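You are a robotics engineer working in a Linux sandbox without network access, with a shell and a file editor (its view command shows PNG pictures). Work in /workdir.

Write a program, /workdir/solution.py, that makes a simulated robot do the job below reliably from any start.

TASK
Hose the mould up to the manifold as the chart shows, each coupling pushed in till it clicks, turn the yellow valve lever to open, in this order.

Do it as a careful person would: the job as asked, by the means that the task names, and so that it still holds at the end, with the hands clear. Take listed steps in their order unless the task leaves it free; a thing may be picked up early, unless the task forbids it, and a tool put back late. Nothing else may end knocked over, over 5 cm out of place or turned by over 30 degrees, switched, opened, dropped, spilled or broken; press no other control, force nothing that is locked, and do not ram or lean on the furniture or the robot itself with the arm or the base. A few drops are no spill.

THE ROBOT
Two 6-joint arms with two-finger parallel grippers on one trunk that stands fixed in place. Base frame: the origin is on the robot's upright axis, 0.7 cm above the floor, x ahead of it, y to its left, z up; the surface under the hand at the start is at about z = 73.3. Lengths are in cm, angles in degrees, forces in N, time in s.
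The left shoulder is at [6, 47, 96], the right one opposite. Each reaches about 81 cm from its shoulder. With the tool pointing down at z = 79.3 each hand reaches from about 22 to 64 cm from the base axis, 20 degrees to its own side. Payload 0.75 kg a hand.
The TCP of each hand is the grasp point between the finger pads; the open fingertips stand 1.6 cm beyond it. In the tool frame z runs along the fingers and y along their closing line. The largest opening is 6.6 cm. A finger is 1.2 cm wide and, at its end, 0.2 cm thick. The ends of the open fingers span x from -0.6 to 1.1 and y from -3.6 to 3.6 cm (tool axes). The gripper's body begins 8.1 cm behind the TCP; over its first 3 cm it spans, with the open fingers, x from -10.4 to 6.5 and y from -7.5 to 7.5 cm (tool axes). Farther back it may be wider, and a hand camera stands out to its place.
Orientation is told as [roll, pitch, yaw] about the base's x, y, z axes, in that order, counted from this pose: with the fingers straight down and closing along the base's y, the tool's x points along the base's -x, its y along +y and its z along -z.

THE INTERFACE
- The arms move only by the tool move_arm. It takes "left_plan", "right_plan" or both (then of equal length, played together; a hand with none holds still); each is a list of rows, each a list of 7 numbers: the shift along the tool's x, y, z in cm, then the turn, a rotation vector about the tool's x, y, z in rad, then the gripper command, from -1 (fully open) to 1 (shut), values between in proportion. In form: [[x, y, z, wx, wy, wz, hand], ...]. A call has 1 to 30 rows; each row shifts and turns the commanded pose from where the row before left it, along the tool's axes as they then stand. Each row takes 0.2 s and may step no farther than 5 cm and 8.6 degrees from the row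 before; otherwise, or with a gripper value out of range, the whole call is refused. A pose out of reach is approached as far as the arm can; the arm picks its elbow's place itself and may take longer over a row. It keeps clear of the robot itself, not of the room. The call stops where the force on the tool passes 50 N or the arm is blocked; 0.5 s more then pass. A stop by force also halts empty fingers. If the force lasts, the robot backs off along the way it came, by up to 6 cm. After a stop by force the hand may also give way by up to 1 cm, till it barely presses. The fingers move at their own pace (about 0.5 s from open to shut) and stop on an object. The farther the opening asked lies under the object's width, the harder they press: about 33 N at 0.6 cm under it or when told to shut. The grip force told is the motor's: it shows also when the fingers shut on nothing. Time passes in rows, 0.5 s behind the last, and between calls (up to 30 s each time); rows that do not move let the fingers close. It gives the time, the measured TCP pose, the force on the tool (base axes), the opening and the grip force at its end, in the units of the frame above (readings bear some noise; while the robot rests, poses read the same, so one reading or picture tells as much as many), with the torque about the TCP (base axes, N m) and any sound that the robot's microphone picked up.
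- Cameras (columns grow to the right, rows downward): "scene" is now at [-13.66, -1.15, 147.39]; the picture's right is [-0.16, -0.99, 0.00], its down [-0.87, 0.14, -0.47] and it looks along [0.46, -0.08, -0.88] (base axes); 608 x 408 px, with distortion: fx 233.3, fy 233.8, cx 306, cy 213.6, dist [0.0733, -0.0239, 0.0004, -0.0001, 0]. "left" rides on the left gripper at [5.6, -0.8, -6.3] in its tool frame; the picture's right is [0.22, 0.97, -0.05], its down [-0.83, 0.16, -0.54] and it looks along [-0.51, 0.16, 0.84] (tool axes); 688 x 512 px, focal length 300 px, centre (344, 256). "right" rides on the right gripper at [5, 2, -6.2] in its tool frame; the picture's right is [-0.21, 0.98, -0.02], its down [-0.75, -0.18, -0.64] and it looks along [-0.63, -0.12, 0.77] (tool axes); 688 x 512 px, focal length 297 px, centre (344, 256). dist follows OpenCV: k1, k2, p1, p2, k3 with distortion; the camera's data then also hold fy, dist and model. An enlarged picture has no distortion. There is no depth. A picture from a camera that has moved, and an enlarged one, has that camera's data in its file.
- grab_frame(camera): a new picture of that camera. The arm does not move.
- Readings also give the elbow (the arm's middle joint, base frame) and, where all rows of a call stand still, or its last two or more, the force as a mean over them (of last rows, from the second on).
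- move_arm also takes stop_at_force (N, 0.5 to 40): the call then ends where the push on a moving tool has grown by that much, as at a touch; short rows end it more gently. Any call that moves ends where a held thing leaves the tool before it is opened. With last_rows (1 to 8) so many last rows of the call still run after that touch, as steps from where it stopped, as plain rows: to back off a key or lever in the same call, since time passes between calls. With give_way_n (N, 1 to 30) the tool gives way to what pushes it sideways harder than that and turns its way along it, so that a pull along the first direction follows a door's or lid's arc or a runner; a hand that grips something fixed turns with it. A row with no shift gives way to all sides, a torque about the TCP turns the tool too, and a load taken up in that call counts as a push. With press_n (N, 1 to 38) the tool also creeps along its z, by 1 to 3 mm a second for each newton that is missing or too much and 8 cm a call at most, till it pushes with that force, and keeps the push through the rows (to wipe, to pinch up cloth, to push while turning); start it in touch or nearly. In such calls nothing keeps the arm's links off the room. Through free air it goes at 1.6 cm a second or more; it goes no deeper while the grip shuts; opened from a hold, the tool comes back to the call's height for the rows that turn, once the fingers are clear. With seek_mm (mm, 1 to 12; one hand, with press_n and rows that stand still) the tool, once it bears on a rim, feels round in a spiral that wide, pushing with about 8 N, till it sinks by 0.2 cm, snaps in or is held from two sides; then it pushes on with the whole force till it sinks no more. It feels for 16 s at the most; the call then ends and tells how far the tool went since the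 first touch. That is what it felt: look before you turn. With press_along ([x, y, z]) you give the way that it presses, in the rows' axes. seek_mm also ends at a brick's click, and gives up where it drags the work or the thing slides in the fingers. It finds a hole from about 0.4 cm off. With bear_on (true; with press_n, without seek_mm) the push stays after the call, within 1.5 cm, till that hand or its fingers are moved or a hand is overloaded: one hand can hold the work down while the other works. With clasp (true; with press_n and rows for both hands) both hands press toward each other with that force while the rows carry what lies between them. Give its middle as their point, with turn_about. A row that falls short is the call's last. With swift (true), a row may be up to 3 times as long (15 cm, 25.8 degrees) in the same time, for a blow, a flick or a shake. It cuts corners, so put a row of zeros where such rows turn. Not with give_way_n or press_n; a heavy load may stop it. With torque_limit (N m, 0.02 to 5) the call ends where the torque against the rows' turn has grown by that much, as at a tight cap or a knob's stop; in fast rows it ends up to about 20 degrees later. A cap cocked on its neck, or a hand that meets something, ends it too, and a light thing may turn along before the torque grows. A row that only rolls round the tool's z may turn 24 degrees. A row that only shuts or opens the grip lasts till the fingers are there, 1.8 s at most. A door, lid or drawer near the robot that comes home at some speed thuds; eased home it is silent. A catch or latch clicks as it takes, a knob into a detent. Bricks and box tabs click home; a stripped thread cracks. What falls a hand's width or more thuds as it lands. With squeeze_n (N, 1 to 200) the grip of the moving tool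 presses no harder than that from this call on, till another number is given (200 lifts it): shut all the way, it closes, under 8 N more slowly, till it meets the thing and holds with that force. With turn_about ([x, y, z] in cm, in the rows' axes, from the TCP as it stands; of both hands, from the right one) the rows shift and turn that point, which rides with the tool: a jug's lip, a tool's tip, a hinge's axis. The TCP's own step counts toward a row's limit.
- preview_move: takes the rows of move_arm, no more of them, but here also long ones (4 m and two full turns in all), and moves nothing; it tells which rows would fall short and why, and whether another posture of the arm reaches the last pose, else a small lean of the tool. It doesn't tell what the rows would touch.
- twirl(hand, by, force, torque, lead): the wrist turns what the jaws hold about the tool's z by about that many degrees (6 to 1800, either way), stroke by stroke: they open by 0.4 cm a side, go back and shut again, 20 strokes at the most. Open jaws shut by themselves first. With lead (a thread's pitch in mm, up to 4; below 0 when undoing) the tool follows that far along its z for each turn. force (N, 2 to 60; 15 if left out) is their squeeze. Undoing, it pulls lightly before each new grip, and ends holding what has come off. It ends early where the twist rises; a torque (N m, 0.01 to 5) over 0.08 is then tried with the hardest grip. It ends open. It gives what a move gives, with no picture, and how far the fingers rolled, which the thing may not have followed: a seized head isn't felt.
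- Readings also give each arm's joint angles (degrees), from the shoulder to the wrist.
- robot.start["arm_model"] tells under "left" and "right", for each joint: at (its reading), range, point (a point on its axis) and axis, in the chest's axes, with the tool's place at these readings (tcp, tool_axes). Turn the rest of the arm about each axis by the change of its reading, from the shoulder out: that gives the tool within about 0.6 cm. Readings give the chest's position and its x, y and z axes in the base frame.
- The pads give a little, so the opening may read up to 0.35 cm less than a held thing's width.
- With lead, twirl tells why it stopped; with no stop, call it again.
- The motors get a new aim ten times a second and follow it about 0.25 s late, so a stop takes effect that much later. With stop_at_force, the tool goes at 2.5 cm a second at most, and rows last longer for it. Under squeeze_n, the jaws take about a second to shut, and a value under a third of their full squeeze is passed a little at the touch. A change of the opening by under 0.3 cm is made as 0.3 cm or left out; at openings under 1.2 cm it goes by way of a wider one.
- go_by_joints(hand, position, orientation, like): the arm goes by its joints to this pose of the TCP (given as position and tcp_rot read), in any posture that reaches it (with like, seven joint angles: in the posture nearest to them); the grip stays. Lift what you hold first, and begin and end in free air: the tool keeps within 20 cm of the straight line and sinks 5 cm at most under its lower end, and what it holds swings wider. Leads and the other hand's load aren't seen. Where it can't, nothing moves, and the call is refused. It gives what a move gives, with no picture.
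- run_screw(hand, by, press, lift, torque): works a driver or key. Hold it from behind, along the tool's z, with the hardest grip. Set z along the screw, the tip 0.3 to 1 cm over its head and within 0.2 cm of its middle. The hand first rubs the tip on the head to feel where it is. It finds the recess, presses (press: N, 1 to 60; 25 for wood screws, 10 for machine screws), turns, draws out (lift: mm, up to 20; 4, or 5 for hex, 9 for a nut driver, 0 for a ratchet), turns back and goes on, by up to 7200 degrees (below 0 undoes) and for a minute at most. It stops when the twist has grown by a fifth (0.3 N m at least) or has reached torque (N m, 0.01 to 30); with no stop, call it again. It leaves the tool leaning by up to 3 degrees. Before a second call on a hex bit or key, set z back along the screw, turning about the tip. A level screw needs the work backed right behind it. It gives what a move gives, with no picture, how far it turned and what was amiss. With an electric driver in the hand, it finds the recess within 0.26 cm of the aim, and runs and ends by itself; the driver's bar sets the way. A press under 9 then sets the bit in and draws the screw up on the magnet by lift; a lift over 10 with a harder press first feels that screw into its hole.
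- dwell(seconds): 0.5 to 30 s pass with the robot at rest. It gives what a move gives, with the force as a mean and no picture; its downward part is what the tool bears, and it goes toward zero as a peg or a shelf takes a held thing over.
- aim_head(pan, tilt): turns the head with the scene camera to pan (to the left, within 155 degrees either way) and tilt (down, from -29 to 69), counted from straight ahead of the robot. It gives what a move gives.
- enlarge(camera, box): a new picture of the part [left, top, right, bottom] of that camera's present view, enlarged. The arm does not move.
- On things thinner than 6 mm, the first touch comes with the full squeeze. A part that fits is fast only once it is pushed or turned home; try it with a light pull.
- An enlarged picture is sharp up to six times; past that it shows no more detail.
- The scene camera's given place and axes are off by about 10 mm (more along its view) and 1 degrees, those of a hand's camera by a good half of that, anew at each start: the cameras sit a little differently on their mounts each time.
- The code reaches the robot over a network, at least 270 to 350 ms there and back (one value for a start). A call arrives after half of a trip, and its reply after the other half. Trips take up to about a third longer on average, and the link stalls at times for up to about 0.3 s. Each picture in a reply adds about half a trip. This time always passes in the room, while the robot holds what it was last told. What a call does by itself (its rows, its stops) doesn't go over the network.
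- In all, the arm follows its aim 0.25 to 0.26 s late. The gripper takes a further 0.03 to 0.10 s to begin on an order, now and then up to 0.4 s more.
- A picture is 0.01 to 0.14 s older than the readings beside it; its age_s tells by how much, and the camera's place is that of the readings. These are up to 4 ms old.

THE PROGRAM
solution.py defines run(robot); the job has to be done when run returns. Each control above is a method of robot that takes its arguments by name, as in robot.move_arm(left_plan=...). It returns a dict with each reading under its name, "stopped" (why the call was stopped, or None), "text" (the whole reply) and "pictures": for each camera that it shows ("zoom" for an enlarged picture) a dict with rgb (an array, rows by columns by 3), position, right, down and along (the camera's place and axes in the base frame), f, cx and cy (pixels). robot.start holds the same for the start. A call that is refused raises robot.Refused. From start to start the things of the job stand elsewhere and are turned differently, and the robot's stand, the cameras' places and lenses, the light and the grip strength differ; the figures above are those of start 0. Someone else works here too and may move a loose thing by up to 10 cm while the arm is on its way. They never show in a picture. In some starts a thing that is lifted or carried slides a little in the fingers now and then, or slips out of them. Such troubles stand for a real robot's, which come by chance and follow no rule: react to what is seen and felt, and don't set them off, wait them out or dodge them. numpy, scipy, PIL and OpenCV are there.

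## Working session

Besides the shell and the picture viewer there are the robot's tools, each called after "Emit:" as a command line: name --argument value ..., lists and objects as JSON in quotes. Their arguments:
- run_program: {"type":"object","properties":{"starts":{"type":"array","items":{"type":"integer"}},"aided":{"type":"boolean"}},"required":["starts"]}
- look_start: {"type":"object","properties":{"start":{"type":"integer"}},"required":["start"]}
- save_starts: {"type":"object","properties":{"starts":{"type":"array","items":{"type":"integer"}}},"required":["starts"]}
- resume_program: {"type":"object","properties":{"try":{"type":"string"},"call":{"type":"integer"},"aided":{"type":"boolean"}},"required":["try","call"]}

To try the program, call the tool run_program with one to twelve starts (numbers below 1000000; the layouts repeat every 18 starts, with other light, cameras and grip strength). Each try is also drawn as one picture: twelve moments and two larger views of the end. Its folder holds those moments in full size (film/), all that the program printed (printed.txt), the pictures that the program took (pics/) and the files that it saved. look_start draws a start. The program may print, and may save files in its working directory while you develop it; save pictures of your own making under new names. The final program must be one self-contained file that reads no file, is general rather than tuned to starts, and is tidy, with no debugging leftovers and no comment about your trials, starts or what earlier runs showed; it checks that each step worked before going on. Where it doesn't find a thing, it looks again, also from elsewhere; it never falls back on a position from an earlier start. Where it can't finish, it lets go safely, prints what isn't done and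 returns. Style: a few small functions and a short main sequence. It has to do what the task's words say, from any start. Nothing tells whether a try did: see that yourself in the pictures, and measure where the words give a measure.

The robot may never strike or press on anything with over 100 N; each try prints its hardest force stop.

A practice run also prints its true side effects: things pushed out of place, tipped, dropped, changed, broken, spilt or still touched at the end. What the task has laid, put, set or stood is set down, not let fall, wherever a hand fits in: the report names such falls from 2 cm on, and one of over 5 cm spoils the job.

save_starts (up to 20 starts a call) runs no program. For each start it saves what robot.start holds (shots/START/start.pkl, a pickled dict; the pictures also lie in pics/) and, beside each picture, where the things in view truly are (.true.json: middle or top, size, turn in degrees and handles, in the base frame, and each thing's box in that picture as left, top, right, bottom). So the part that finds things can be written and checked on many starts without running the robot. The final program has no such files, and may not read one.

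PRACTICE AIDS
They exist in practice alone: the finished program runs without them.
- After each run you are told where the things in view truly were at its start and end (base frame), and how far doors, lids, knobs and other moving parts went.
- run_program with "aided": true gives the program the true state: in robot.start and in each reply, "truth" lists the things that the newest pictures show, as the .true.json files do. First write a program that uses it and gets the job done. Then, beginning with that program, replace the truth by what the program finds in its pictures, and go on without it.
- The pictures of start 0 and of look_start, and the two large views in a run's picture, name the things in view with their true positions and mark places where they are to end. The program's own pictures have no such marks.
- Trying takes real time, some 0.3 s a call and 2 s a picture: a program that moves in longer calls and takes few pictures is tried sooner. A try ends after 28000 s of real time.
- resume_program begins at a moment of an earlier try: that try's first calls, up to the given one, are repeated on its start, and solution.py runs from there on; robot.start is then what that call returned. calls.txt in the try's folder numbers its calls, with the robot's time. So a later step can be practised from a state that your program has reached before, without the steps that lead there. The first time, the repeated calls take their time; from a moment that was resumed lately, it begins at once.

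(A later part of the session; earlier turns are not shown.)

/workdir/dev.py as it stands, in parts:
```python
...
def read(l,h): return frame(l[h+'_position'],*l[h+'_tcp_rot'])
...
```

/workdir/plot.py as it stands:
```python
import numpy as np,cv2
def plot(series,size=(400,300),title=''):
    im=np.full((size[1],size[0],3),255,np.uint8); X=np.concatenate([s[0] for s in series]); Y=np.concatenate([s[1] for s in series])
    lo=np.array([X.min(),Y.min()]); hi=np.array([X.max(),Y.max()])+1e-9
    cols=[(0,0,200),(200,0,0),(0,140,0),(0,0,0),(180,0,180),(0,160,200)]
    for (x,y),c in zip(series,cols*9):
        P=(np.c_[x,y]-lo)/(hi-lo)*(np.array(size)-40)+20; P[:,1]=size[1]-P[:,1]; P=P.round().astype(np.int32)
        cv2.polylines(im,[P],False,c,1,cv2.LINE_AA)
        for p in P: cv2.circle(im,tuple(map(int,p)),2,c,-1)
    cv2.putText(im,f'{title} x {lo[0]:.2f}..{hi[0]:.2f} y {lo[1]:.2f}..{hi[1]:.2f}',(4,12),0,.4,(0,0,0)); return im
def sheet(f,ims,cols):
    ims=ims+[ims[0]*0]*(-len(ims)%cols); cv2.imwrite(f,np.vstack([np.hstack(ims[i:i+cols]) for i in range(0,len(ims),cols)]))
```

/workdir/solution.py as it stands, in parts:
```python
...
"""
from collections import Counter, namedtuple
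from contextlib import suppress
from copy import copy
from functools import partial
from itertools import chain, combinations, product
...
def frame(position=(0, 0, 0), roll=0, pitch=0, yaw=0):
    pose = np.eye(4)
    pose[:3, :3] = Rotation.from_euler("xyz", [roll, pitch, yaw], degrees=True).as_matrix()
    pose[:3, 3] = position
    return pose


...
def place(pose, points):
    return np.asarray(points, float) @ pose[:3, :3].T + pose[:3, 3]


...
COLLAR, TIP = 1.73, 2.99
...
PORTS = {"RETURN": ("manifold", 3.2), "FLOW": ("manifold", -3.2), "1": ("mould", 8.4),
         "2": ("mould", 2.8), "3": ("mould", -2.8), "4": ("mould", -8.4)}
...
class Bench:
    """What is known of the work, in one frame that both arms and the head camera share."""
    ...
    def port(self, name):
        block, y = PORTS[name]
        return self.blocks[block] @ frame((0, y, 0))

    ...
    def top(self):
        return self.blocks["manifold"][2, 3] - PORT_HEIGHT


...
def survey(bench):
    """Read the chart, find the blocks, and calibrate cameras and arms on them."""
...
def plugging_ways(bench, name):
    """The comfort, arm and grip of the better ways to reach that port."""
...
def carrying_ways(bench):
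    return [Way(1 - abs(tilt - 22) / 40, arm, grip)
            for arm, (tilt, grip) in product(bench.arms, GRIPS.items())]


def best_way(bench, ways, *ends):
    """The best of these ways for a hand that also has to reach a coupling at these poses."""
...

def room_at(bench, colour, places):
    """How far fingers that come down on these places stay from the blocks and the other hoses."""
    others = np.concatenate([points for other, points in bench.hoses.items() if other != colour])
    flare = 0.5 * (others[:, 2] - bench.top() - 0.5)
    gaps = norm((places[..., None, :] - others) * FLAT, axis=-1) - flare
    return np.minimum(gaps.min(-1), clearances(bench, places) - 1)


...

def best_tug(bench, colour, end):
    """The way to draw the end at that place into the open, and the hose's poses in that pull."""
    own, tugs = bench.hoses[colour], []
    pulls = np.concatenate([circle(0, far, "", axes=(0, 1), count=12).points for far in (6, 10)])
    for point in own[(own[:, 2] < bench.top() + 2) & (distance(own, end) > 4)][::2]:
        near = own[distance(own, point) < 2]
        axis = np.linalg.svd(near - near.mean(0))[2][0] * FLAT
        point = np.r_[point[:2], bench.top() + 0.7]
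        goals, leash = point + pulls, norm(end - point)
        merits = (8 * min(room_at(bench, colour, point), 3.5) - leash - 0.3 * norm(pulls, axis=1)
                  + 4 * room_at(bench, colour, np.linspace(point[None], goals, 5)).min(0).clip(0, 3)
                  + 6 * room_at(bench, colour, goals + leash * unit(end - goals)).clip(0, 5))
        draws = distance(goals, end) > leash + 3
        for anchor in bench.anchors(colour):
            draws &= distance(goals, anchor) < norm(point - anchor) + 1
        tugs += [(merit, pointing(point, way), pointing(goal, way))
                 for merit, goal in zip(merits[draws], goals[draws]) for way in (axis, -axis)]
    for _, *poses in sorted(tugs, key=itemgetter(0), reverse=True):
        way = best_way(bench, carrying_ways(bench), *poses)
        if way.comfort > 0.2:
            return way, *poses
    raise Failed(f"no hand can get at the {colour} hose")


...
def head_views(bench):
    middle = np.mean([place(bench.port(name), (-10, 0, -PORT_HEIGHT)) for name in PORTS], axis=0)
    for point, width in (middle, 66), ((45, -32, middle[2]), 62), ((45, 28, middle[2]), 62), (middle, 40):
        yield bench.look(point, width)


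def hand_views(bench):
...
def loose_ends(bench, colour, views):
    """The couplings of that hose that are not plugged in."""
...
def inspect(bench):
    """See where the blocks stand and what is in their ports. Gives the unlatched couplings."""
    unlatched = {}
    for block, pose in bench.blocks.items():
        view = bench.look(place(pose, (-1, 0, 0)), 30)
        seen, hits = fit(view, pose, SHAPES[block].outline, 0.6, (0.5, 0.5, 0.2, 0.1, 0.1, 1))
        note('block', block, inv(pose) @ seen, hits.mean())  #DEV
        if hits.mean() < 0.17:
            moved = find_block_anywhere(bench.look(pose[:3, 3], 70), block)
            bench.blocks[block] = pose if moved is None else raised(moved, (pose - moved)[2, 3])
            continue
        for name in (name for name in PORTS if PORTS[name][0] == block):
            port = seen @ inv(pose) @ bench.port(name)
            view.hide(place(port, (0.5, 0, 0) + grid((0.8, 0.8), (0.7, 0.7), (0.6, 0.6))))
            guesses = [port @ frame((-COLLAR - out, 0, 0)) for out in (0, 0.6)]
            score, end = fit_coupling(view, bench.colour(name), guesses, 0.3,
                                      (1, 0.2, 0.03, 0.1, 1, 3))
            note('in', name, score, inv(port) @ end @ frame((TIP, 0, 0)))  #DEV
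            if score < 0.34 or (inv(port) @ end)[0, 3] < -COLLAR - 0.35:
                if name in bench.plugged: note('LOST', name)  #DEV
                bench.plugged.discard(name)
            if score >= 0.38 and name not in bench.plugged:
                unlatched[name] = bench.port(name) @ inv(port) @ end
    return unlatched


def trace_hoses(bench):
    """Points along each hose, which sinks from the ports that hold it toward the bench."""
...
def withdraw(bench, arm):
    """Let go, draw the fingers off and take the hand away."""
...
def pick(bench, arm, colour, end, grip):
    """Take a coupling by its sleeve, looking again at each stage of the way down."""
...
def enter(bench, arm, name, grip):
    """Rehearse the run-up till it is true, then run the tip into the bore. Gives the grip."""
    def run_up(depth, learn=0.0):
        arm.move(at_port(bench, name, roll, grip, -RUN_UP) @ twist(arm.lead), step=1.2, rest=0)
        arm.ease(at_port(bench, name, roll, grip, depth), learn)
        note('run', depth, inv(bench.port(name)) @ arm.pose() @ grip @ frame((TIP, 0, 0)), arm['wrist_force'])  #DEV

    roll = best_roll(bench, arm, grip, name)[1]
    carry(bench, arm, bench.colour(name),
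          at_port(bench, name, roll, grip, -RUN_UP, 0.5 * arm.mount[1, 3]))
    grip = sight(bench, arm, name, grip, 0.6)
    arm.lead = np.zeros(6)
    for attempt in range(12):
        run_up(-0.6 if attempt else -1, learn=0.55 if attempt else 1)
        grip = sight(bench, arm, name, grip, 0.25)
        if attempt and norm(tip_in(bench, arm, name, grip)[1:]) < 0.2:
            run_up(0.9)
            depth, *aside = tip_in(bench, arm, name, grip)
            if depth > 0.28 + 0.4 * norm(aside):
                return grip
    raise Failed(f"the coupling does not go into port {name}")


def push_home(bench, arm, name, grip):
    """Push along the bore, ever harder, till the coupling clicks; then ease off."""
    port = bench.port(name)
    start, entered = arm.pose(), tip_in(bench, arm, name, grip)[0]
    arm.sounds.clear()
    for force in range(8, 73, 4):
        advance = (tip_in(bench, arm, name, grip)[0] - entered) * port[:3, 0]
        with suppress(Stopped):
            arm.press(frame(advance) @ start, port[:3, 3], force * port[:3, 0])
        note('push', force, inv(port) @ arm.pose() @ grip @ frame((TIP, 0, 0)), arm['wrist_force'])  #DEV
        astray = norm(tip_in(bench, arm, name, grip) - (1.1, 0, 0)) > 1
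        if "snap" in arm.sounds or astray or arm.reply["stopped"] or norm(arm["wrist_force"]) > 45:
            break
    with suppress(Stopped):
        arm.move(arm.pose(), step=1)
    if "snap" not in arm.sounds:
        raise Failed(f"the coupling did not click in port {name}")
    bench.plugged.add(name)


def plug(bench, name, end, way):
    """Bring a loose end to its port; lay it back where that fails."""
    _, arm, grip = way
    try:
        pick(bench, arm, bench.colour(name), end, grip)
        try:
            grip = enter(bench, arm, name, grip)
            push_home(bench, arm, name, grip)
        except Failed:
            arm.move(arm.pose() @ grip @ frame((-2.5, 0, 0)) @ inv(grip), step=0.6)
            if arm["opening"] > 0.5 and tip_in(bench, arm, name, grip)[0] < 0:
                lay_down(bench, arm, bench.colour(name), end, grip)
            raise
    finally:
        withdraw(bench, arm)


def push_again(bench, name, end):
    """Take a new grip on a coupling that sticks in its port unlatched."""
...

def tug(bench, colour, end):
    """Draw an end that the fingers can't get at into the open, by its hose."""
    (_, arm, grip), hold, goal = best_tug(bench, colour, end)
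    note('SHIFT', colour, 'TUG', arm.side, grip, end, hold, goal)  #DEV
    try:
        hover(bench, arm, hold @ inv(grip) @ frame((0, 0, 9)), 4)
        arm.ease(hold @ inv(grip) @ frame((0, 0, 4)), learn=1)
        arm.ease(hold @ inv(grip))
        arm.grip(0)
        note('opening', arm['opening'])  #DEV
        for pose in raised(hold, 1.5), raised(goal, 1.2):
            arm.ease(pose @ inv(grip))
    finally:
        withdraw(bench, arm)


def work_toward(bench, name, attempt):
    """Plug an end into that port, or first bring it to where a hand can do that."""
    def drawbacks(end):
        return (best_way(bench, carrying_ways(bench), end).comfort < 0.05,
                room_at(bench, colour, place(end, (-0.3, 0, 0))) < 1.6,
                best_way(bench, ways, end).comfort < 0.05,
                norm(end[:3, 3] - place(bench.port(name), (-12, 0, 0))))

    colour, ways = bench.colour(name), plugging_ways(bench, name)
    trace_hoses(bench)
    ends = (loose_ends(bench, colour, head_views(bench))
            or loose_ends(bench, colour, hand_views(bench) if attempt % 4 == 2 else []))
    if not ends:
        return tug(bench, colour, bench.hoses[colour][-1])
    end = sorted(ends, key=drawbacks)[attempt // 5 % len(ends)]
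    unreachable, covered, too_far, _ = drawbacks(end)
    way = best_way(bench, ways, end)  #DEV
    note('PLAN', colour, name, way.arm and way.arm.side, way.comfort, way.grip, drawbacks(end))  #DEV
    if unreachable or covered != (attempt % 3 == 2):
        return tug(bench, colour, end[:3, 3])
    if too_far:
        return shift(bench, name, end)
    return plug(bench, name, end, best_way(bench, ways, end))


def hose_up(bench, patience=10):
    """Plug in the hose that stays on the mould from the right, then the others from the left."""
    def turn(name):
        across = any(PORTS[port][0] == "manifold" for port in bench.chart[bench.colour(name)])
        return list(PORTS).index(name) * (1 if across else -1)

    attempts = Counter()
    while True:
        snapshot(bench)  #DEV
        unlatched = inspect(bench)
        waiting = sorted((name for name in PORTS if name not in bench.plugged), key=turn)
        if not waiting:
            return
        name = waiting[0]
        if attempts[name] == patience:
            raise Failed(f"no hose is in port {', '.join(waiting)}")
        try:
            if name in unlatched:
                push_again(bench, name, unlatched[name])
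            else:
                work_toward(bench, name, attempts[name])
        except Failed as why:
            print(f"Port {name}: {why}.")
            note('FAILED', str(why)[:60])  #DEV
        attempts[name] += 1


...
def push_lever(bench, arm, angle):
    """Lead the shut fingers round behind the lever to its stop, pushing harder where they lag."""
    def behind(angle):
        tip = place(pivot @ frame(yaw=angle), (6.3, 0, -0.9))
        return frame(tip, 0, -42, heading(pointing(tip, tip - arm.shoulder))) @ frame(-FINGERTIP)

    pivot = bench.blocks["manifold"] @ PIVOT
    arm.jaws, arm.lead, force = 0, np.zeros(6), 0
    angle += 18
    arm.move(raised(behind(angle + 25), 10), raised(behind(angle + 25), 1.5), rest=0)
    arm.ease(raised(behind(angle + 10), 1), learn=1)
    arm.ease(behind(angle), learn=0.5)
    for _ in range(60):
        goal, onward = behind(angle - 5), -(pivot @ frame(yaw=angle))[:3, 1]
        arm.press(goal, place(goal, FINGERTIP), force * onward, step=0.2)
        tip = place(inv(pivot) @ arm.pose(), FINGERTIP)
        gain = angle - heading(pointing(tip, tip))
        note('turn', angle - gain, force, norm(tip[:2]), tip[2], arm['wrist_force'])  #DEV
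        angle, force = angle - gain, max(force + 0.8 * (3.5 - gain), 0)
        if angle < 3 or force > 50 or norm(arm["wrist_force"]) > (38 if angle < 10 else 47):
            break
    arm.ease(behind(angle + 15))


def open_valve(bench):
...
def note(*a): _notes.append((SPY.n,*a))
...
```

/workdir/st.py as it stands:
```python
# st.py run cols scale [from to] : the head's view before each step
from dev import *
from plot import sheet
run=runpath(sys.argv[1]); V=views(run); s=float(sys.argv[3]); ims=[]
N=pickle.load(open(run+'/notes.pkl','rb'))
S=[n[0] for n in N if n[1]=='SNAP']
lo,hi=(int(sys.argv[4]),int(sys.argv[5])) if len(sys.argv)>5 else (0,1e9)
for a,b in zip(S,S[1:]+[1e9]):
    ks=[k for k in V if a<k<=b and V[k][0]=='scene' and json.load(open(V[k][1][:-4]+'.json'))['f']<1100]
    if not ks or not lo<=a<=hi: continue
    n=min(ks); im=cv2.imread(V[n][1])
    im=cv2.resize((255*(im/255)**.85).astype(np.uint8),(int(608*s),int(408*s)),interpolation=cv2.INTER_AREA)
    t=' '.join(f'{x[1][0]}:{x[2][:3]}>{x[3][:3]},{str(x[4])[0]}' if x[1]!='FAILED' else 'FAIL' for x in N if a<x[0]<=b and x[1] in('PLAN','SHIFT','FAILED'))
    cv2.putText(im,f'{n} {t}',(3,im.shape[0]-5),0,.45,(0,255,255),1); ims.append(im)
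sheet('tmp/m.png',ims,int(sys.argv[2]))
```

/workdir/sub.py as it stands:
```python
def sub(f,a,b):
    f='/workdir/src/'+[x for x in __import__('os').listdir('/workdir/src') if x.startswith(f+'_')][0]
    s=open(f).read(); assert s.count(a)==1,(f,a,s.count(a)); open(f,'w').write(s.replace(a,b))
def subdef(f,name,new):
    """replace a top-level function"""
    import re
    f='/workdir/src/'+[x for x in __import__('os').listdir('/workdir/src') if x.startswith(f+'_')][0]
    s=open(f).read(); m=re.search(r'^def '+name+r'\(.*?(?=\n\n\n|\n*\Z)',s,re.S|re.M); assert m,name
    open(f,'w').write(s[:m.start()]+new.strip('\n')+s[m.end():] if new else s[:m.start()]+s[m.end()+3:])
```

Emit:
run_program --starts '[14,2,3,7,13,16]' --aided true

```text
start 14: the program ran to its end; ended at 833 s after 437 calls; force stops 0; side effects: none; picture: runs/031_start14/film.png
truly, at the start (base frame, cm): black hose middle [24.6, 27.0, 74.4]; black coupling middle [37.3, 24.9, 74.7], turned -119.0 degrees; black coupling middle [28.0, 16.4, 74.7], turned -129.0 degrees; red hose middle [29.8, 0.3, 74.3]; red coupling middle [38.8, 15.5, 74.7], turned -61.0 degrees; red coupling middle [41.5, -6.0, 74.7], turned -57.0 degrees; blue hose middle [28.1, -35.2, 74.4]; blue coupling middle [38.8, -34.7, 74.7], turned -129.0 degrees; blue coupling middle [36.7, -44.6, 74.7], turned -108.0 degrees; yellow valve lever middle [49.3, 8.0, 83.8], turned to 0.0 degrees (shut 0.0, open 90.0); steel mould middle [55.0, -17.0, 79.1], turned -103.0 degrees
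truly, at the end (base frame, cm): black hose middle [36.5, -12.5, 77.8]; black coupling middle [47.0, -12.3, 79.4], turned -106.0 degrees; black coupling middle [45.7, -17.7, 79.4], turned -104.0 degrees; red hose middle [36.0, -5.3, 78.3]; red coupling middle [45.0, 10.0, 79.4], turned -90.0 degrees; red coupling middle [44.5, -23.2, 79.4], turned -103.0 degrees; blue hose middle [36.2, -3.1, 77.8]; blue coupling middle [44.8, 3.7, 79.4], turned -92.0 degrees; blue coupling middle [48.2, -6.9, 79.4], turned -101.0 degrees; yellow valve lever middle [53.7, 3.4, 83.8], turned to 90.0 degrees (shut 0.0, open 90.0)
truly, parts that move: yellow valve lever turns from 0 (shut) to 90 (open) degrees: 0 at the start, 0 to 90 on the way, 90 at the end

start 2: the program ran to its end; ended at 572 s after 308 calls; force stops 1, the hardest at 50 N; side effects: none; picture: runs/031_start2/film.png
truly, at the start (base frame, cm): black hose middle [36.5, 12.2, 75.1]; black coupling middle [43.1, 22.7, 75.4], turned -57.0 degrees; black coupling middle [48.4, 11.4, 75.4], turned -67.0 degrees; red hose middle [25.0, -6.8, 75.0]; red coupling middle [39.3, 5.2, 75.4], turned -80.0 degrees; red coupling middle [31.5, -22.8, 75.4], turned -115.0 degrees; blue hose middle [32.5, -47.1, 75.1]; blue coupling middle [35.8, -35.0, 75.4], turned -52.0 degrees; blue coupling middle [45.3, -45.1, 75.4], turned -48.0 degrees; yellow valve lever middle [53.0, 0.2, 84.5], turned to 0.0 degrees (shut 0.0, open 90.0); steel mould middle [59.0, -26.0, 79.8], turned -99.0 degrees
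truly, at the end (base frame, cm): black hose middle [40.2, -23.1, 78.2]; black coupling middle [50.7, -21.9, 80.1], turned -99.0 degrees; black coupling middle [49.8, -27.4, 80.1], turned -98.0 degrees; red hose middle [40.7, -14.7, 79.5]; red coupling middle [48.8, 2.3, 80.1], turned -93.0 degrees; red coupling middle [49.0, -32.9, 80.1], turned -99.0 degrees; blue hose middle [39.6, -10.3, 77.7]; blue coupling middle [48.4, -4.1, 80.1], turned -92.0 degrees; blue coupling middle [51.6, -16.3, 80.1], turned -99.0 degrees; yellow valve lever middle [57.2, -4.5, 84.5], turned to 90.0 degrees (shut 0.0, open 90.0); red tape gun middle [45.2, 74.7, 77.4], turned 2.0 degrees
truly, parts that move: yellow valve lever turns from 0 (shut) to 90 (open) degrees: 0 at the start, 0 to 90 on the way, 90 at the end

start 3: the program ran to its end; ended at 757 s after 403 calls; force stops 1, the hardest at 50 N; side effects: none; picture: runs/031_start3/film.png
truly, at the start (base frame, cm): black hose middle [28.6, 33.7, 73.7]; black coupling middle [36.6, 26.3, 74.1], turned -155.0 degrees; black coupling middle [31.8, 23.6, 74.1], turned -138.0 degrees; red hose middle [25.4, -1.6, 73.7]; red coupling middle [33.8, 7.4, 74.1], turned -100.0 degrees; red coupling middle [38.5, -4.8, 74.1], turned -51.0 degrees; blue hose middle [26.9, -23.5, 73.7]; blue coupling middle [35.9, -23.3, 74.1], turned -130.0 degrees; blue coupling middle [38.2, -28.6, 74.1], turned -91.0 degrees; yellow valve lever middle [51.6, 15.5, 83.2], turned to 0.0 degrees (shut 0.0, open 90.0); steel mould middle [57.0, -9.2, 78.5], turned -79.0 degrees
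truly, at the end (base frame, cm): black hose middle [38.5, -13.4, 76.7]; black coupling middle [47.8, -8.2, 78.8], turned -79.0 degrees; black coupling middle [48.9, -13.8, 78.7], turned -78.0 degrees; red hose middle [42.1, -1.1, 78.5]; red coupling middle [47.5, 17.8, 78.8], turned -94.0 degrees; red coupling middle [50.1, -19.2, 78.8], turned -79.0 degrees; blue hose middle [36.4, 4.0, 77.2]; blue coupling middle [46.8, 11.5, 78.8], turned -96.0 degrees; blue coupling middle [46.7, -2.8, 78.8], turned -78.0 degrees; yellow valve lever middle [55.6, 10.5, 83.2], turned to 90.0 degrees (shut 0.0, open 90.0)
truly, parts that move: yellow valve lever turns from 0 (shut) to 90 (open) degrees: 0 at the start, 0 to 90 on the way, 90 at the end
Port 1: the blue coupling was not gripped.

start 7: the program ran to its end; ended at 579 s after 317 calls; force stops 1, the hardest at 50 N; side effects: none; picture: runs/031_start7/film.png
truly, at the start (base frame, cm): black hose middle [46.6, 13.4, 74.1]; black coupling middle [57.2, 16.6, 74.4], turned -102.0 degrees; black coupling middle [56.6, 7.3, 74.4], turned -96.0 degrees; red hose middle [27.1, -22.9, 74.0]; red coupling middle [32.0, -7.8, 74.4], turned -62.0 degrees; red coupling middle [42.3, -27.3, 74.4], turned -62.0 degrees; blue hose middle [25.0, -36.4, 74.2]; blue coupling middle [27.0, -23.3, 74.5], turned -43.0 degrees; blue coupling middle [39.2, -36.0, 74.4], turned -62.0 degrees; yellow valve lever middle [51.7, 0.0, 83.5], turned to 0.0 degrees (shut 0.0, open 90.0)
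truly, at the end (base frame, cm): black hose middle [49.5, -32.5, 77.9]; black coupling middle [59.4, -28.4, 79.1], turned 128.0 degrees; black coupling middle [55.9, -24.1, 79.1], turned 127.0 degrees; red hose middle [50.1, -17.5, 79.8]; red coupling middle [47.3, 1.7, 79.2], turned -86.0 degrees; red coupling middle [62.8, -32.8, 79.1], turned -54.0 degrees; blue hose middle [40.6, -15.4, 77.4]; blue coupling middle [47.5, -4.6, 79.1], turned -86.0 degrees; blue coupling middle [52.5, -19.6, 79.1], turned -53.0 degrees; yellow valve lever middle [56.3, -4.3, 83.5], turned to 90.0 degrees (shut 0.0, open 90.0); red tape gun middle [37.7, 73.6, 76.4], turned 6.0 degrees
truly, parts that move: yellow valve lever turns from 0 (shut) to 90 (open) degrees: 0 at the start, 0 to 90 on the way, 90 at the end

start 13: the program ran to its end; ended at 643 s after 359 calls; force stops 1, the hardest at 50 N; side effects: none; picture: runs/031_start13/film.png
truly, at the start (base frame, cm): black hose middle [30.4, 10.6, 74.3]; black coupling middle [40.0, 17.4, 74.7], turned -79.0 degrees; black coupling middle [41.4, 7.6, 74.7], turned -80.0 degrees; red hose middle [25.6, -14.3, 74.3]; red coupling middle [37.5, -6.9, 74.7], turned -113.0 degrees; red coupling middle [35.9, -26.7, 74.7], turned -98.0 degrees; blue hose middle [25.2, -39.4, 74.3]; blue coupling middle [38.6, -36.4, 74.7], turned -101.0 degrees; blue coupling middle [32.6, -46.0, 74.7], turned -86.0 degrees; yellow valve lever middle [50.2, -0.1, 83.7], turned to 0.0 degrees (shut 0.0, open 90.0); steel mould middle [51.8, -23.7, 79.1], turned -63.0 degrees
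truly, at the end (base frame, cm): black hose middle [34.8, -32.3, 77.7]; black coupling middle [42.7, -25.2, 79.3], turned -64.0 degrees; black coupling middle [45.2, -30.2, 79.3], turned -63.0 degrees; red hose middle [40.1, -17.7, 79.7]; red coupling middle [45.9, 1.9, 79.3], turned -88.0 degrees; red coupling middle [47.7, -35.1, 79.4], turned -65.0 degrees; blue hose middle [33.2, -13.8, 80.4]; blue coupling middle [40.2, -20.2, 79.3], turned 117.0 degrees; blue coupling middle [45.8, -4.5, 79.4], turned -89.0 degrees; yellow valve lever middle [54.6, -4.6, 83.7], turned to 90.0 degrees (shut 0.0, open 90.0); red tape gun middle [39.5, 74.1, 76.7], turned 4.0 degrees
truly, parts that move: yellow valve lever turns from 0 (shut) to 90 (open) degrees: 0 at the start, 0 to 90 on the way, 90 at the end

start 16: the program ran to its end; ended at 603 s after 330 calls; force stops 0; side effects: none; picture: runs/031_start16/film.png
truly, at the start (base frame, cm): black hose middle [27.7, 9.9, 75.0]; black coupling middle [38.0, 16.2, 75.3], turned -81.0 degrees; black coupling middle [37.9, 7.2, 75.3], turned -74.0 degrees; red hose middle [31.1, -14.2, 74.9]; red coupling middle [39.3, -0.7, 75.3], turned -75.0 degrees; red coupling middle [44.9, -21.9, 75.3], turned -75.0 degrees; blue hose middle [31.3, -39.3, 75.0]; blue coupling middle [36.0, -27.6, 75.3], turned -53.0 degrees; blue coupling middle [40.9, -35.3, 75.3], turned -25.0 degrees; yellow valve lever middle [49.9, 4.7, 84.4], turned to 0.0 degrees (shut 0.0, open 90.0); steel mould middle [58.3, -20.1, 79.7], turned -105.0 degrees
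truly, at the end (base frame, cm): black hose middle [39.7, -15.1, 79.0]; black coupling middle [50.5, -15.0, 80.0], turned -106.0 degrees; black coupling middle [49.0, -20.4, 80.0], turned -105.0 degrees; red hose middle [36.9, -9.3, 78.7]; red coupling middle [45.4, 6.2, 80.0], turned -86.0 degrees; red coupling middle [47.5, -25.8, 80.1], turned -105.0 degrees; blue hose middle [38.8, -6.2, 77.6]; blue coupling middle [46.0, -0.2, 80.0], turned -85.0 degrees; blue coupling middle [51.9, -9.7, 80.0], turned -103.0 degrees; yellow valve lever middle [54.8, 0.6, 84.4], turned to 90.0 degrees (shut 0.0, open 90.0); red tape gun middle [31.5, 77.3, 77.3], turned 10.0 degrees
truly, parts that move: yellow valve lever turns from 0 (shut) to 90 (open) degrees: 0 at the start, 0 to 90 on the way, 90 at the end
```

```bash
cd /workdir && python su.py 31; rm -f tmp/m.png; python st.py 31.14 4 0.52
```

```text
031_start13 @40 shift black l t28 | @61 3 r0.8 t16 F32 | @98 TUG black r t10 op0.5 | @111 2 r0.8 t16 F28 | @147 RET r0.6 t16 F20 | @181 FLO r0.3 t4 F20 | @216 TUG blue r t10 op0.22 | @229 1 r0.8 t16 F28 | @264 TUG red l t22 op0.62 | @277 4 r0.8 t16 F32 | @313 lever [89, -3] STOP
031_start14 @48 shift black l t16 | @67 3 r1.0 t16 F20 | @98 TUG black r t22 op0.55 | @111 TUG black r t16 op0.59 | @124 TUG black r t22 op0.3 | @137 2 r1.0 t16 F16 | @172 shift red r t22 | @191 RET l1.0 t16 F20 | @222 FLO r0.6 t16 F16 | @254 TUG blue l t16 op0.33 | @267 TUG blue l t22 op0.0 | @280 1 r0.8 t16 F20 | @311 TUG red l t10 op0.56 | @327 TUG red l t22 op0.55 | @340 TUG red r t22 op0.6 | @353 4 r0.8 t22 F20 | @389 lever [87, 0]
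031_start16 @48 3 r0.5 t28 F20 | @79 2 r0.7 t28 F24 | @116 RET l0.8 t22 F32 | @150 FLO r0.5 t10 F24 | @184 1 r0.8 t16 F20 | @215 TUG red r t28 op0.65 | @228 TUG red r t-2 op0.65 | @241 4 r1.0 t16 dn5 [0.3 0.3 0.5] F24 | @283 lever [87, 1]
031_start2 @42 shift black l t28 | @63 3 r1.0 t16 F24 | @95 2 r0.7 t28 F24 | @128 RET l0.6 t16 F20 | @159 FLO r0.6 t10 F20 | @190 1 r1.0 t16 h29 F20 | @221 TUG red r t28 op0.65 | @234 4 r0.8 t10 F24 | @268 lever [86, 0] STOP
031_start3 @48 shift black l t4 | @67 3 r1.0 t16 F24 | @99 shift black l t22 | @118 2 r0.9 t16 F24 | @150 RET l1.0 t16 F24 | @182 shift blue r t22 | @201 FLO l1.0 t16 F24 | @233 TUG blue l t22 op0.5 | @249 TUG blue l t16 op0.98 | @262 1 r0.6 t16 dn5 [-0.1 0.1 0.8] op3.19 FAIL coupling was not gripped | @285 1 r0.6 t16 F20 | @316 4 r0.4 t28 F24 | @350 lever [89, 0] STOP
031_start7 @40 shift black l t28 | @61 3 r0.9 t16 F24 | @93 2 r1.0 t16 F24 | @125 RET r0.5 t16 F28 | @158 FLO r0.8 t16 F24 | @192 1 r1.0 t16 F28 | @225 TUG red r t10 op0.67 | @238 4 r0.8 t16 F24 | @278 lever [88, 0] STOP
```

View /workdir/tmp/m.png

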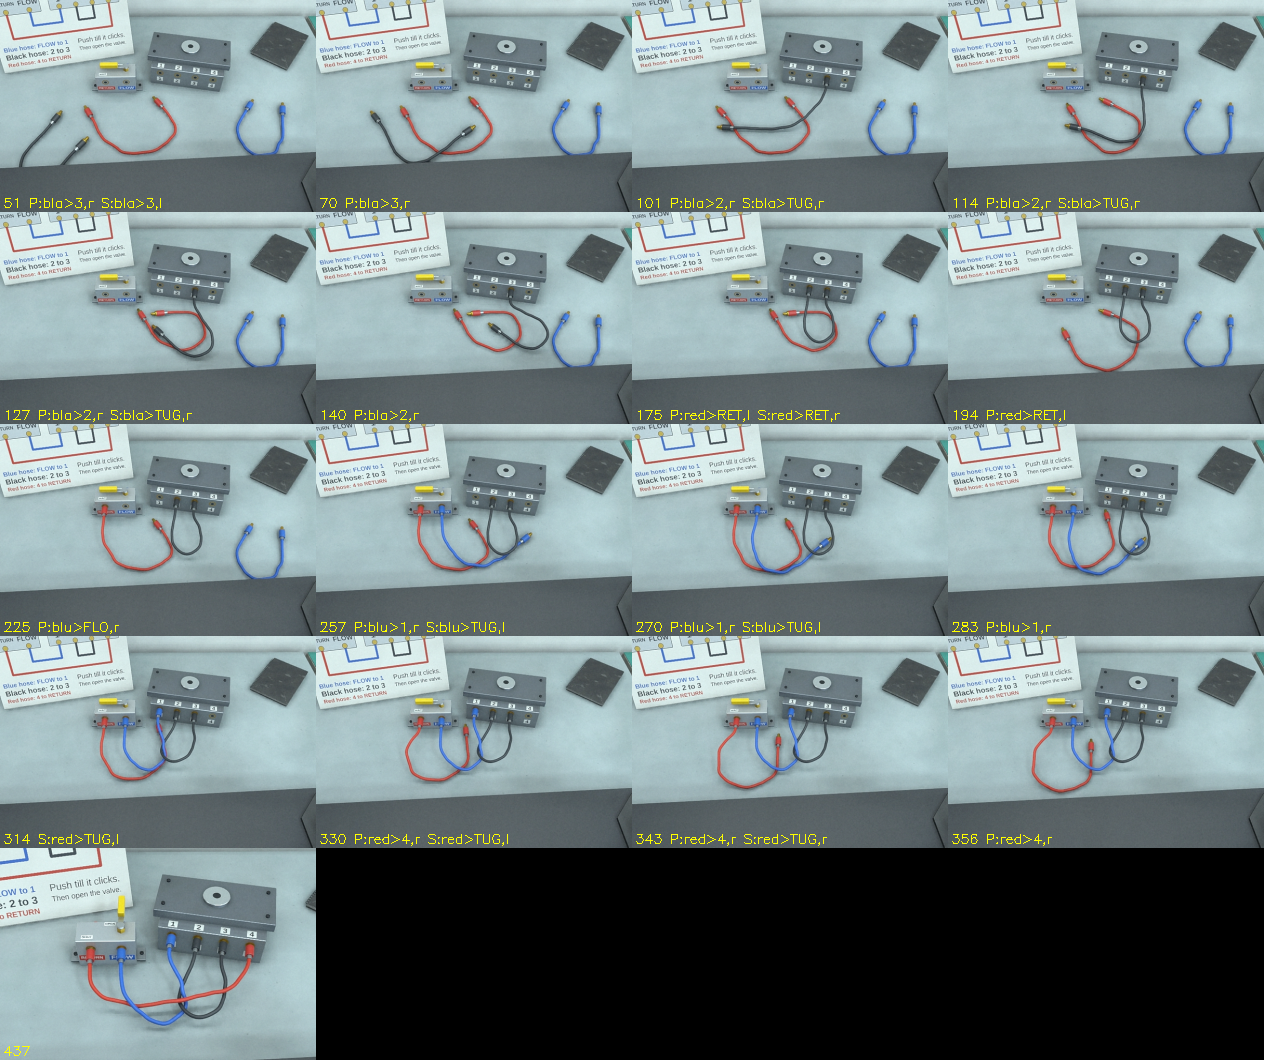

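```bash
cd /workdir && cat > tmp/ed.py <<'E'
from sub import *
sub('g','''    flare = 0.5 * (others[:, 2] - bench.top() - 0.5)''','''    flare = np.interp(others[:, 2] - bench.top(), [1, 4], [0, 2])''')
sub('g','''def room_at(bench, colour, places):
    """How far fingers that come down on these places stay from the blocks and the other hoses."""
    others = np.concatenate([points for other, points in bench.hoses.items() if other != colour])
''','''def room_at(bench, colour, places, above=0):
    """How far fingers that come down on these places stay from the blocks and the other hoses."""
    others = np.concatenate([points for other, points in bench.hoses.items() if other != colour])
    others = others[others[:, 2] > bench.top() + above]
''')
sub('g','gaps.min(-1), clear','gaps.min(-1, initial=np.inf), clear')
subdef('h','work_toward','''
def next_step(bench, name, past):
    """The step that brings an end on toward that port after these past ones, and that end."""
    def drawbacks(end):
        return (best_way(bench, carrying_ways(bench), end).comfort < 0.05,
                room_at(bench, colour, end[:3, 3], above=1.5) < 1.3,
                best_way(bench, ways, end).comfort < 0.05,
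                norm(end[:3, 3] - place(bench.port(name), (-12, 0, 0))))

    colour, ways = bench.colour(name), plugging_ways(bench, name)
    trace_hoses(bench)
    ends = (loose_ends(bench, colour, head_views(bench))
            or loose_ends(bench, colour, hand_views(bench) if len(past) % 4 == 2 else []))
    if not ends:
        return tug, frame(bench.hoses[colour][-1])
    end = sorted(ends, key=drawbacks)[past.count(Failed) // 3 % len(ends)]
    unreachable, covered, too_far, _ = drawbacks(end)
    way = best_way(bench, ways, end)  #DEV
    note('PLAN', colour, name, way.arm and way.arm.side, way.comfort, way.grip, drawbacks(end))  #DEV
    if unreachable or (covered and past[-3:] != [tug] * 3) or past[-2:] == [Failed] * 2:
        return tug, end
    return shift if too_far else plug, end
''')
sub('h','''    attempts = Counter()
''','''    past = {name: [] for name in PORTS}
''')
sub('h','''        if attempts[name] == patience:''','''        if len(past[name]) == patience:''')
sub('h','''            if name in unlatched:
                push_again(bench, name, unlatched[name])
            else:
                work_toward(bench, name, attempts[name])
''','''            if name in unlatched:
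                step, end = push_again, unlatched[name]
            else:
                step, end = next_step(bench, name, past[name])
            step(bench, name, end)
''')
sub('h','''        attempts[name] += 1''','''            step = Failed
        past[name].append(step)''')
sub('h','''def plug(bench, name, end, way):''','''def plug(bench, name, end):''')
sub('h','''    _, arm, grip = way
''','''    _, arm, grip = best_way(bench, plugging_ways(bench, name), end)
''')
sub('h','''def tug(bench, colour, end):''','''def tug(bench, name, end):''')
sub('h','''best_tug(bench, colour, end)
    note('SHIFT', colour,''','''best_tug(bench, bench.colour(name), end[:3, 3])
    note('SHIFT', bench.colour(name),''')
sub('h','-COLLAR - 0.35','-COLLAR - 0.6')
sub('h','''    arm.sounds.clear()
    for force''','''    for force''')
sub('h','''            run_up(0.9)
''','''            arm.sounds.clear()
            run_up(0.9)
''')
sub('h','''        pick(bench, arm, bench.colour(name), end, grip)
        push_home''','''        pick(bench, arm, bench.colour(name), end, grip)
        arm.sounds.clear()
        push_home''')
sub('h','''        goal, onward = behind(angle - 5),''','''        stride = np.clip(angle / 2 - 3, 2, 5)
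        goal, onward = behind(angle - stride),''')
sub('h','0.8 * (3.5 - gain)','0.7 * stride - gain')
sub('a','from collections import Counter, namedtuple','from collections import namedtuple')
sub('a','from copy import copy\n','')
E
PYTHONPATH=. python tmp/ed.py; cat > src/z_main.py <<'E'


# ---------------------------------------------------------------- the job

def run(robot):
    bench = Bench(robot)
    try:
        survey(bench)
        hose_up(bench)
        open_valve(bench)
    except (Failed, robot.Refused) as why:
        for arm in bench.arms:
            with suppress(Failed, robot.Refused):
                withdraw(bench, arm)
        print(f"Not done, the valve is not open: {why}.")
E
cat > final.sh <<'E'
#!/bin/bash
cat src/[a-z]_*.py | grep -v '#DEV' > solution.py
python -c "import ast;ast.parse(open('solution.py').read())"; awk 'length>100{print FILENAME": "FNR": long"}' solution.py; wc -l solution.py
E
chmod +x final.sh; ./final.sh; cat t10.py t12.py; python t10.py
```

```text
solution.py: 710: long
solution.py: 728: long
solution.py: 759: long
solution.py: 959: long
solution.py: 1038: long
1345 solution.py
from t2 import *
def span(b):
    A=place(inv(b.blocks['mould'])@b.port('RETURN'),EXIT); B=np.array([-3.93,-8.4,0]); C=np.array([-.5,12,0])
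    return norm(A-C)+norm(B-C) if np.cross(C-B,A-C)[2]<0 else norm(A-B)
def gap(b):
    M=b.blocks['manifold']; P=np.r_[place(M,[(x,-6.3,2.2) for x in range(6)]+[(5.6,y,2.2) for y in range(-6,3)]),place(M@PIVOT,[(x,-.9,0) for x in (2,4,6,7.6)]+[(7.6,1,0),(7,3.5,0)]),place(M,[(x,-8.3,-5) for x in(1,3,5)])]
    L=place(inv(b.blocks['mould']),P); return min(norm(L-np.clip(L,*box),axis=1).min() for box in SOLIDS['mould'])
if __name__=='__main__':
  for s in(0,5,7,13): b,E=mk(s); print(s,round(span(b),1),round(gap(b),1))
  for s in(10,11,15,6,8,17):
    b,E=mk(s); M=b.blocks['mould']; sg=np.sign(heading(M)); print(s,round(heading(M)),round(span(b),1)); b.plugged={'2','3','RETURN','FLOW'}
    for c in((0,11.5),(7,9),(14,11.5)):
        out=[]
        for a in(8,14,20,28):
            C=frame((c[0],-sg*c[1],0)); b.blocks['mould']=N=M@C@frame(yaw=-sg*a)@inv(C)
            if sg>0: q=f'span {span(b):.1f}'
            else: q='c %.2f'%max(best_roll(b,b.arms[1],g,'1')[0] for g in GRIPS.values())
            out.append(f'{a}: {q} sh {norm(place(N-M,(7.5,0,0))):.1f} gap {gap(b):.1f}')
        print('  ',c,' | '.join(out))
import numpy as np
from numpy.linalg import norm
C=np.array([(0,-11.5),(0,11.5),(14,-11.5),(14,11.5)])
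G=np.stack(np.meshgrid(np.arange(-20,35,.5),np.arange(-40,30,.5)),-1).reshape(-1,2)
D=norm(G[:,None]-C,axis=2)
def need(pushes,muW,mu):
    """scale of pushes at which it turns clockwise"""
    s=1
    for _ in range(30):
        W=muW/mu; Fz=W; Mx=0; My=W*.5
        for p,f in pushes:
            p=np.array(p)-(7,0,-5.5); f=s*np.array(f); Fz-=f[2]; Mx+=-p[1]*f[2]+p[2]*f[1]; My+=-p[0]*f[2]+p[2]*f[0]
        N=Fz/4+Mx*C[:,1]/(4*11.5**2)+My*(C[:,0]-7)/(4*49)
        T=sum((p[1]-G[:,1])*f[0]-(p[0]-G[:,0])*f[1] for p,f in pushes)
        r=np.where(T>0,mu*D@N/np.maximum(T,1e-9),9e9); s=.5*s+.5*r.min()
    return round(s,2),G[r.argmin()]
if __name__=='__main__':
  for mu in(.4,.7,1):
    s,c=need([((0,11,-1.5),(35,14,0)),((13.5,13,2.5),(15,-25,-3))],85,mu); print('mu',mu,'calib',s,c); muW=85/s
    for p in((0,10.3,-2),(2.8,12,3.3),(0,8.4,0)):
        print('  ',p,*[f'{az},{el}:{need([(p,(np.cos(np.radians(az))*np.cos(np.radians(el)),np.sin(np.radians(az))*np.cos(np.radians(el)),np.sin(np.radians(el))))],muW,mu)[0]:.0f}' for az,el in((-20,0),(-10,0),(0,0),(20,0),(0,10),(0,20),(10,20),(0,30))])
0 39.6 3.6
5 38.0 2.2
7 39.5 2.2
13 39.9 0.0
10 50 44.1
   (0, 11.5) 8: span 42.4 sh 1.9 gap 4.5 | 14: span 41.7 sh 3.3 gap 5.2 | 20: span 41.2 sh 4.8 gap 5.8 | 28: span 40.7 sh 6.6 gap 7.4
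   (7, 9) 8: span 41.7 sh 1.3 gap 3.5 | 14: span 40.3 sh 2.2 gap 3.6 | 20: span 39.1 sh 3.1 gap 3.3 | 28: span 37.6 sh 4.4 gap 4.0
   (14, 11.5) 8: span 40.7 sh 1.8 gap 2.5 | 14: span 38.4 sh 3.2 gap 1.8 | 20: span 36.5 sh 4.6 gap 1.4 | 28: span 34.0 sh 6.4 gap 0.8
11 43 44.8
   (0, 11.5) 8: span 42.6 sh 1.9 gap 2.7 | 14: span 41.4 sh 3.3 gap 3.9 | 20: span 40.7 sh 4.8 gap 4.7 | 28: span 40.1 sh 6.6 gap 5.4
   (7, 9) 8: span 42.1 sh 1.3 gap 1.7 | 14: span 40.3 sh 2.2 gap 2.2 | 20: span 38.8 sh 3.1 gap 2.5 | 28: span 37.2 sh 4.4 gap 2.4
   (14, 11.5) 8: span 41.1 sh 1.8 gap 0.7 | 14: span 38.5 sh 3.2 gap 0.5 | 20: span 36.2 sh 4.6 gap 0.0 | 28: span 33.6 sh 6.4 gap 0.0
15 58 48.2
   (0, 11.5) 8: span 45.6 sh 1.9 gap 2.6 | 14: span 44.0 sh 3.3 gap 3.0 | 20: span 42.7 sh 4.8 gap 4.1 | 28: span 41.8 sh 6.6 gap 5.4
   (7, 9) 8: span 45.2 sh 1.3 gap 1.7 | 14: span 43.2 sh 2.2 gap 2.2 | 20: span 41.3 sh 3.1 gap 1.9 | 28: span 39.2 sh 4.4 gap 2.4
   (14, 11.5) 8: span 44.4 sh 1.8 gap 0.7 | 14: span 41.5 sh 3.2 gap 0.4 | 20: span 38.9 sh 4.6 gap 0.0 | 28: span 35.7 sh 6.4 gap 0.0
6 71 48.1
   (0, 11.5) 8: span 45.3 sh 1.9 gap 0.6 | 14: span 43.4 sh 3.3 gap 1.3 | 20: span 41.9 sh 4.8 gap 1.3 | 28: span 40.5 sh 6.6 gap 3.0
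   (7, 9) 8: span 45.1 sh 1.3 gap 0.0 | 14: span 42.8 sh 2.2 gap 0.2 | 20: span 40.8 sh 3.1 gap 0.3 | 28: span 38.3 sh 4.4 gap 0.0
   (14, 11.5) 8: span 44.3 sh 1.8 gap 0.0 | 14: span 41.4 sh 3.2 gap 0.0 | 20: span 38.6 sh 4.6 gap 0.0 | 28: span 35.0 sh 6.4 gap 0.0
8 -55 22.8
   (0, 11.5) 8: c -0.03 sh 1.9 gap 9.2 | 14: c -0.03 sh 3.3 gap 9.6 | 20: c -0.03 sh 4.8 gap 9.8 | 28: c -0.03 sh 6.6 gap 10.0
   (7, 9) 8: c -0.03 sh 1.3 gap 8.8 | 14: c 0.00 sh 2.2 gap 8.8 | 20: c 0.13 sh 3.1 gap 8.5 | 28: c 0.25 sh 4.4 gap 8.4
   (14, 11.5) 8: c -0.03 sh 1.8 gap 9.1 | 14: c 0.18 sh 3.2 gap 9.2 | 20: c 0.29 sh 4.6 gap 9.4 | 28: c 0.43 sh 6.4 gap 10.3
17 -28 26.8
   (0, 11.5) 8: c -0.03 sh 1.9 gap 4.2 | 14: c 0.05 sh 3.3 gap 4.2 | 20: c 0.23 sh 4.8 gap 4.2 | 28: c 0.30 sh 6.6 gap 4.2
   (7, 9) 8: c -0.24 sh 1.3 gap 4.3 | 14: c 0.41 sh 2.2 gap 4.6 | 20: c 0.48 sh 3.1 gap 5.0 | 28: c 0.53 sh 4.4 gap 5.0
   (14, 11.5) 8: c 0.37 sh 1.8 gap 5.0 | 14: c 0.49 sh 3.2 gap 6.0 | 20: c 0.56 sh 4.6 gap 7.0 | 28: c 0.64 sh 6.4 gap 8.1
```

Emit:
run_program --starts '[22,23]'

```text
start 22: the program ran to its end; ended at 597 s after 328 calls; force stops 0; side effects: none; picture: runs/032_start22/film.png
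truly, at the start (base frame, cm): black hose middle [31.3, 11.1, 74.6]; black coupling middle [42.6, 17.0, 74.9], turned -88.0 degrees; black coupling middle [40.1, 2.1, 74.9], turned -109.0 degrees; red hose middle [30.8, -18.4, 74.5]; red coupling middle [41.4, -5.1, 74.9], turned -71.0 degrees; red coupling middle [42.2, -25.7, 74.9], turned -67.0 degrees; blue hose middle [27.8, -25.3, 74.8]; blue coupling middle [40.3, -20.1, 74.9], turned -97.0 degrees; blue coupling middle [35.9, -35.5, 74.9], turned -109.0 degrees; yellow valve lever middle [52.6, 3.2, 84.0], turned to 0.0 degrees (shut 0.0, open 90.0); steel mould middle [56.8, -22.1, 79.3], turned -77.0 degrees
truly, at the end (base frame, cm): black hose middle [38.4, -26.6, 77.7]; black coupling middle [47.6, -21.4, 79.6], turned -77.0 degrees; black coupling middle [48.9, -26.9, 79.6], turned -77.0 degrees; red hose middle [42.0, -14.5, 79.7]; red coupling middle [48.1, 4.7, 79.6], turned -82.0 degrees; red coupling middle [50.1, -32.2, 79.6], turned -78.0 degrees; blue hose middle [37.1, -10.0, 79.5]; blue coupling middle [46.2, -16.0, 79.6], turned 104.0 degrees; blue coupling middle [48.6, -1.6, 79.6], turned -84.0 degrees; yellow valve lever middle [57.4, -0.9, 84.0], turned to 90.0 degrees (shut 0.0, open 90.0); red tape gun middle [35.1, 76.1, 76.9], turned 9.0 degrees
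truly, parts that move: yellow valve lever turns from 0 (shut) to 90 (open) degrees: 0 at the start, 0 to 90 on the way, 90 at the end

start 23: the program ran to its end; ended at 658 s after 358 calls; force stops 0; side effects: none; picture: runs/032_start23/film.png
truly, at the start (base frame, cm): black hose middle [31.5, 29.1, 74.6]; black coupling middle [43.8, 31.3, 74.9], turned -108.0 degrees; black coupling middle [37.5, 18.0, 74.9], turned -125.0 degrees; red hose middle [26.6, -11.0, 74.5]; red coupling middle [34.7, 3.8, 74.9], turned -69.0 degrees; red coupling middle [40.1, -19.9, 74.9], turned -80.0 degrees; blue hose middle [33.5, -27.4, 74.9]; blue coupling middle [44.3, -26.2, 75.0], turned -120.0 degrees; blue coupling middle [43.4, -34.2, 74.9], turned -95.0 degrees; yellow valve lever middle [46.5, 6.8, 84.0], turned to 0.0 degrees (shut 0.0, open 90.0); steel mould middle [62.3, -11.4, 79.3], turned -55.0 degrees
truly, at the end (base frame, cm): black hose middle [46.8, -22.4, 77.7]; black coupling middle [53.5, -14.2, 79.6], turned -55.0 degrees; black coupling middle [56.6, -18.8, 79.6], turned -55.0 degrees; red hose middle [45.2, -9.5, 80.0]; red coupling middle [42.1, 8.6, 79.6], turned -87.0 degrees; red coupling middle [59.9, -23.3, 79.6], turned -56.0 degrees; blue hose middle [37.2, -8.0, 77.4]; blue coupling middle [50.2, -9.6, 79.6], turned 125.0 degrees; blue coupling middle [42.1, 2.2, 79.6], turned -88.0 degrees; yellow valve lever middle [51.0, 2.4, 84.0], turned to 90.0 degrees (shut 0.0, open 90.0); red tape gun middle [33.8, 80.7, 76.9], turned 5.0 degrees
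truly, parts that move: yellow valve lever turns from 0 (shut) to 90 (open) degrees: 0 at the start, 0 to 90 on the way, 90 at the end
```

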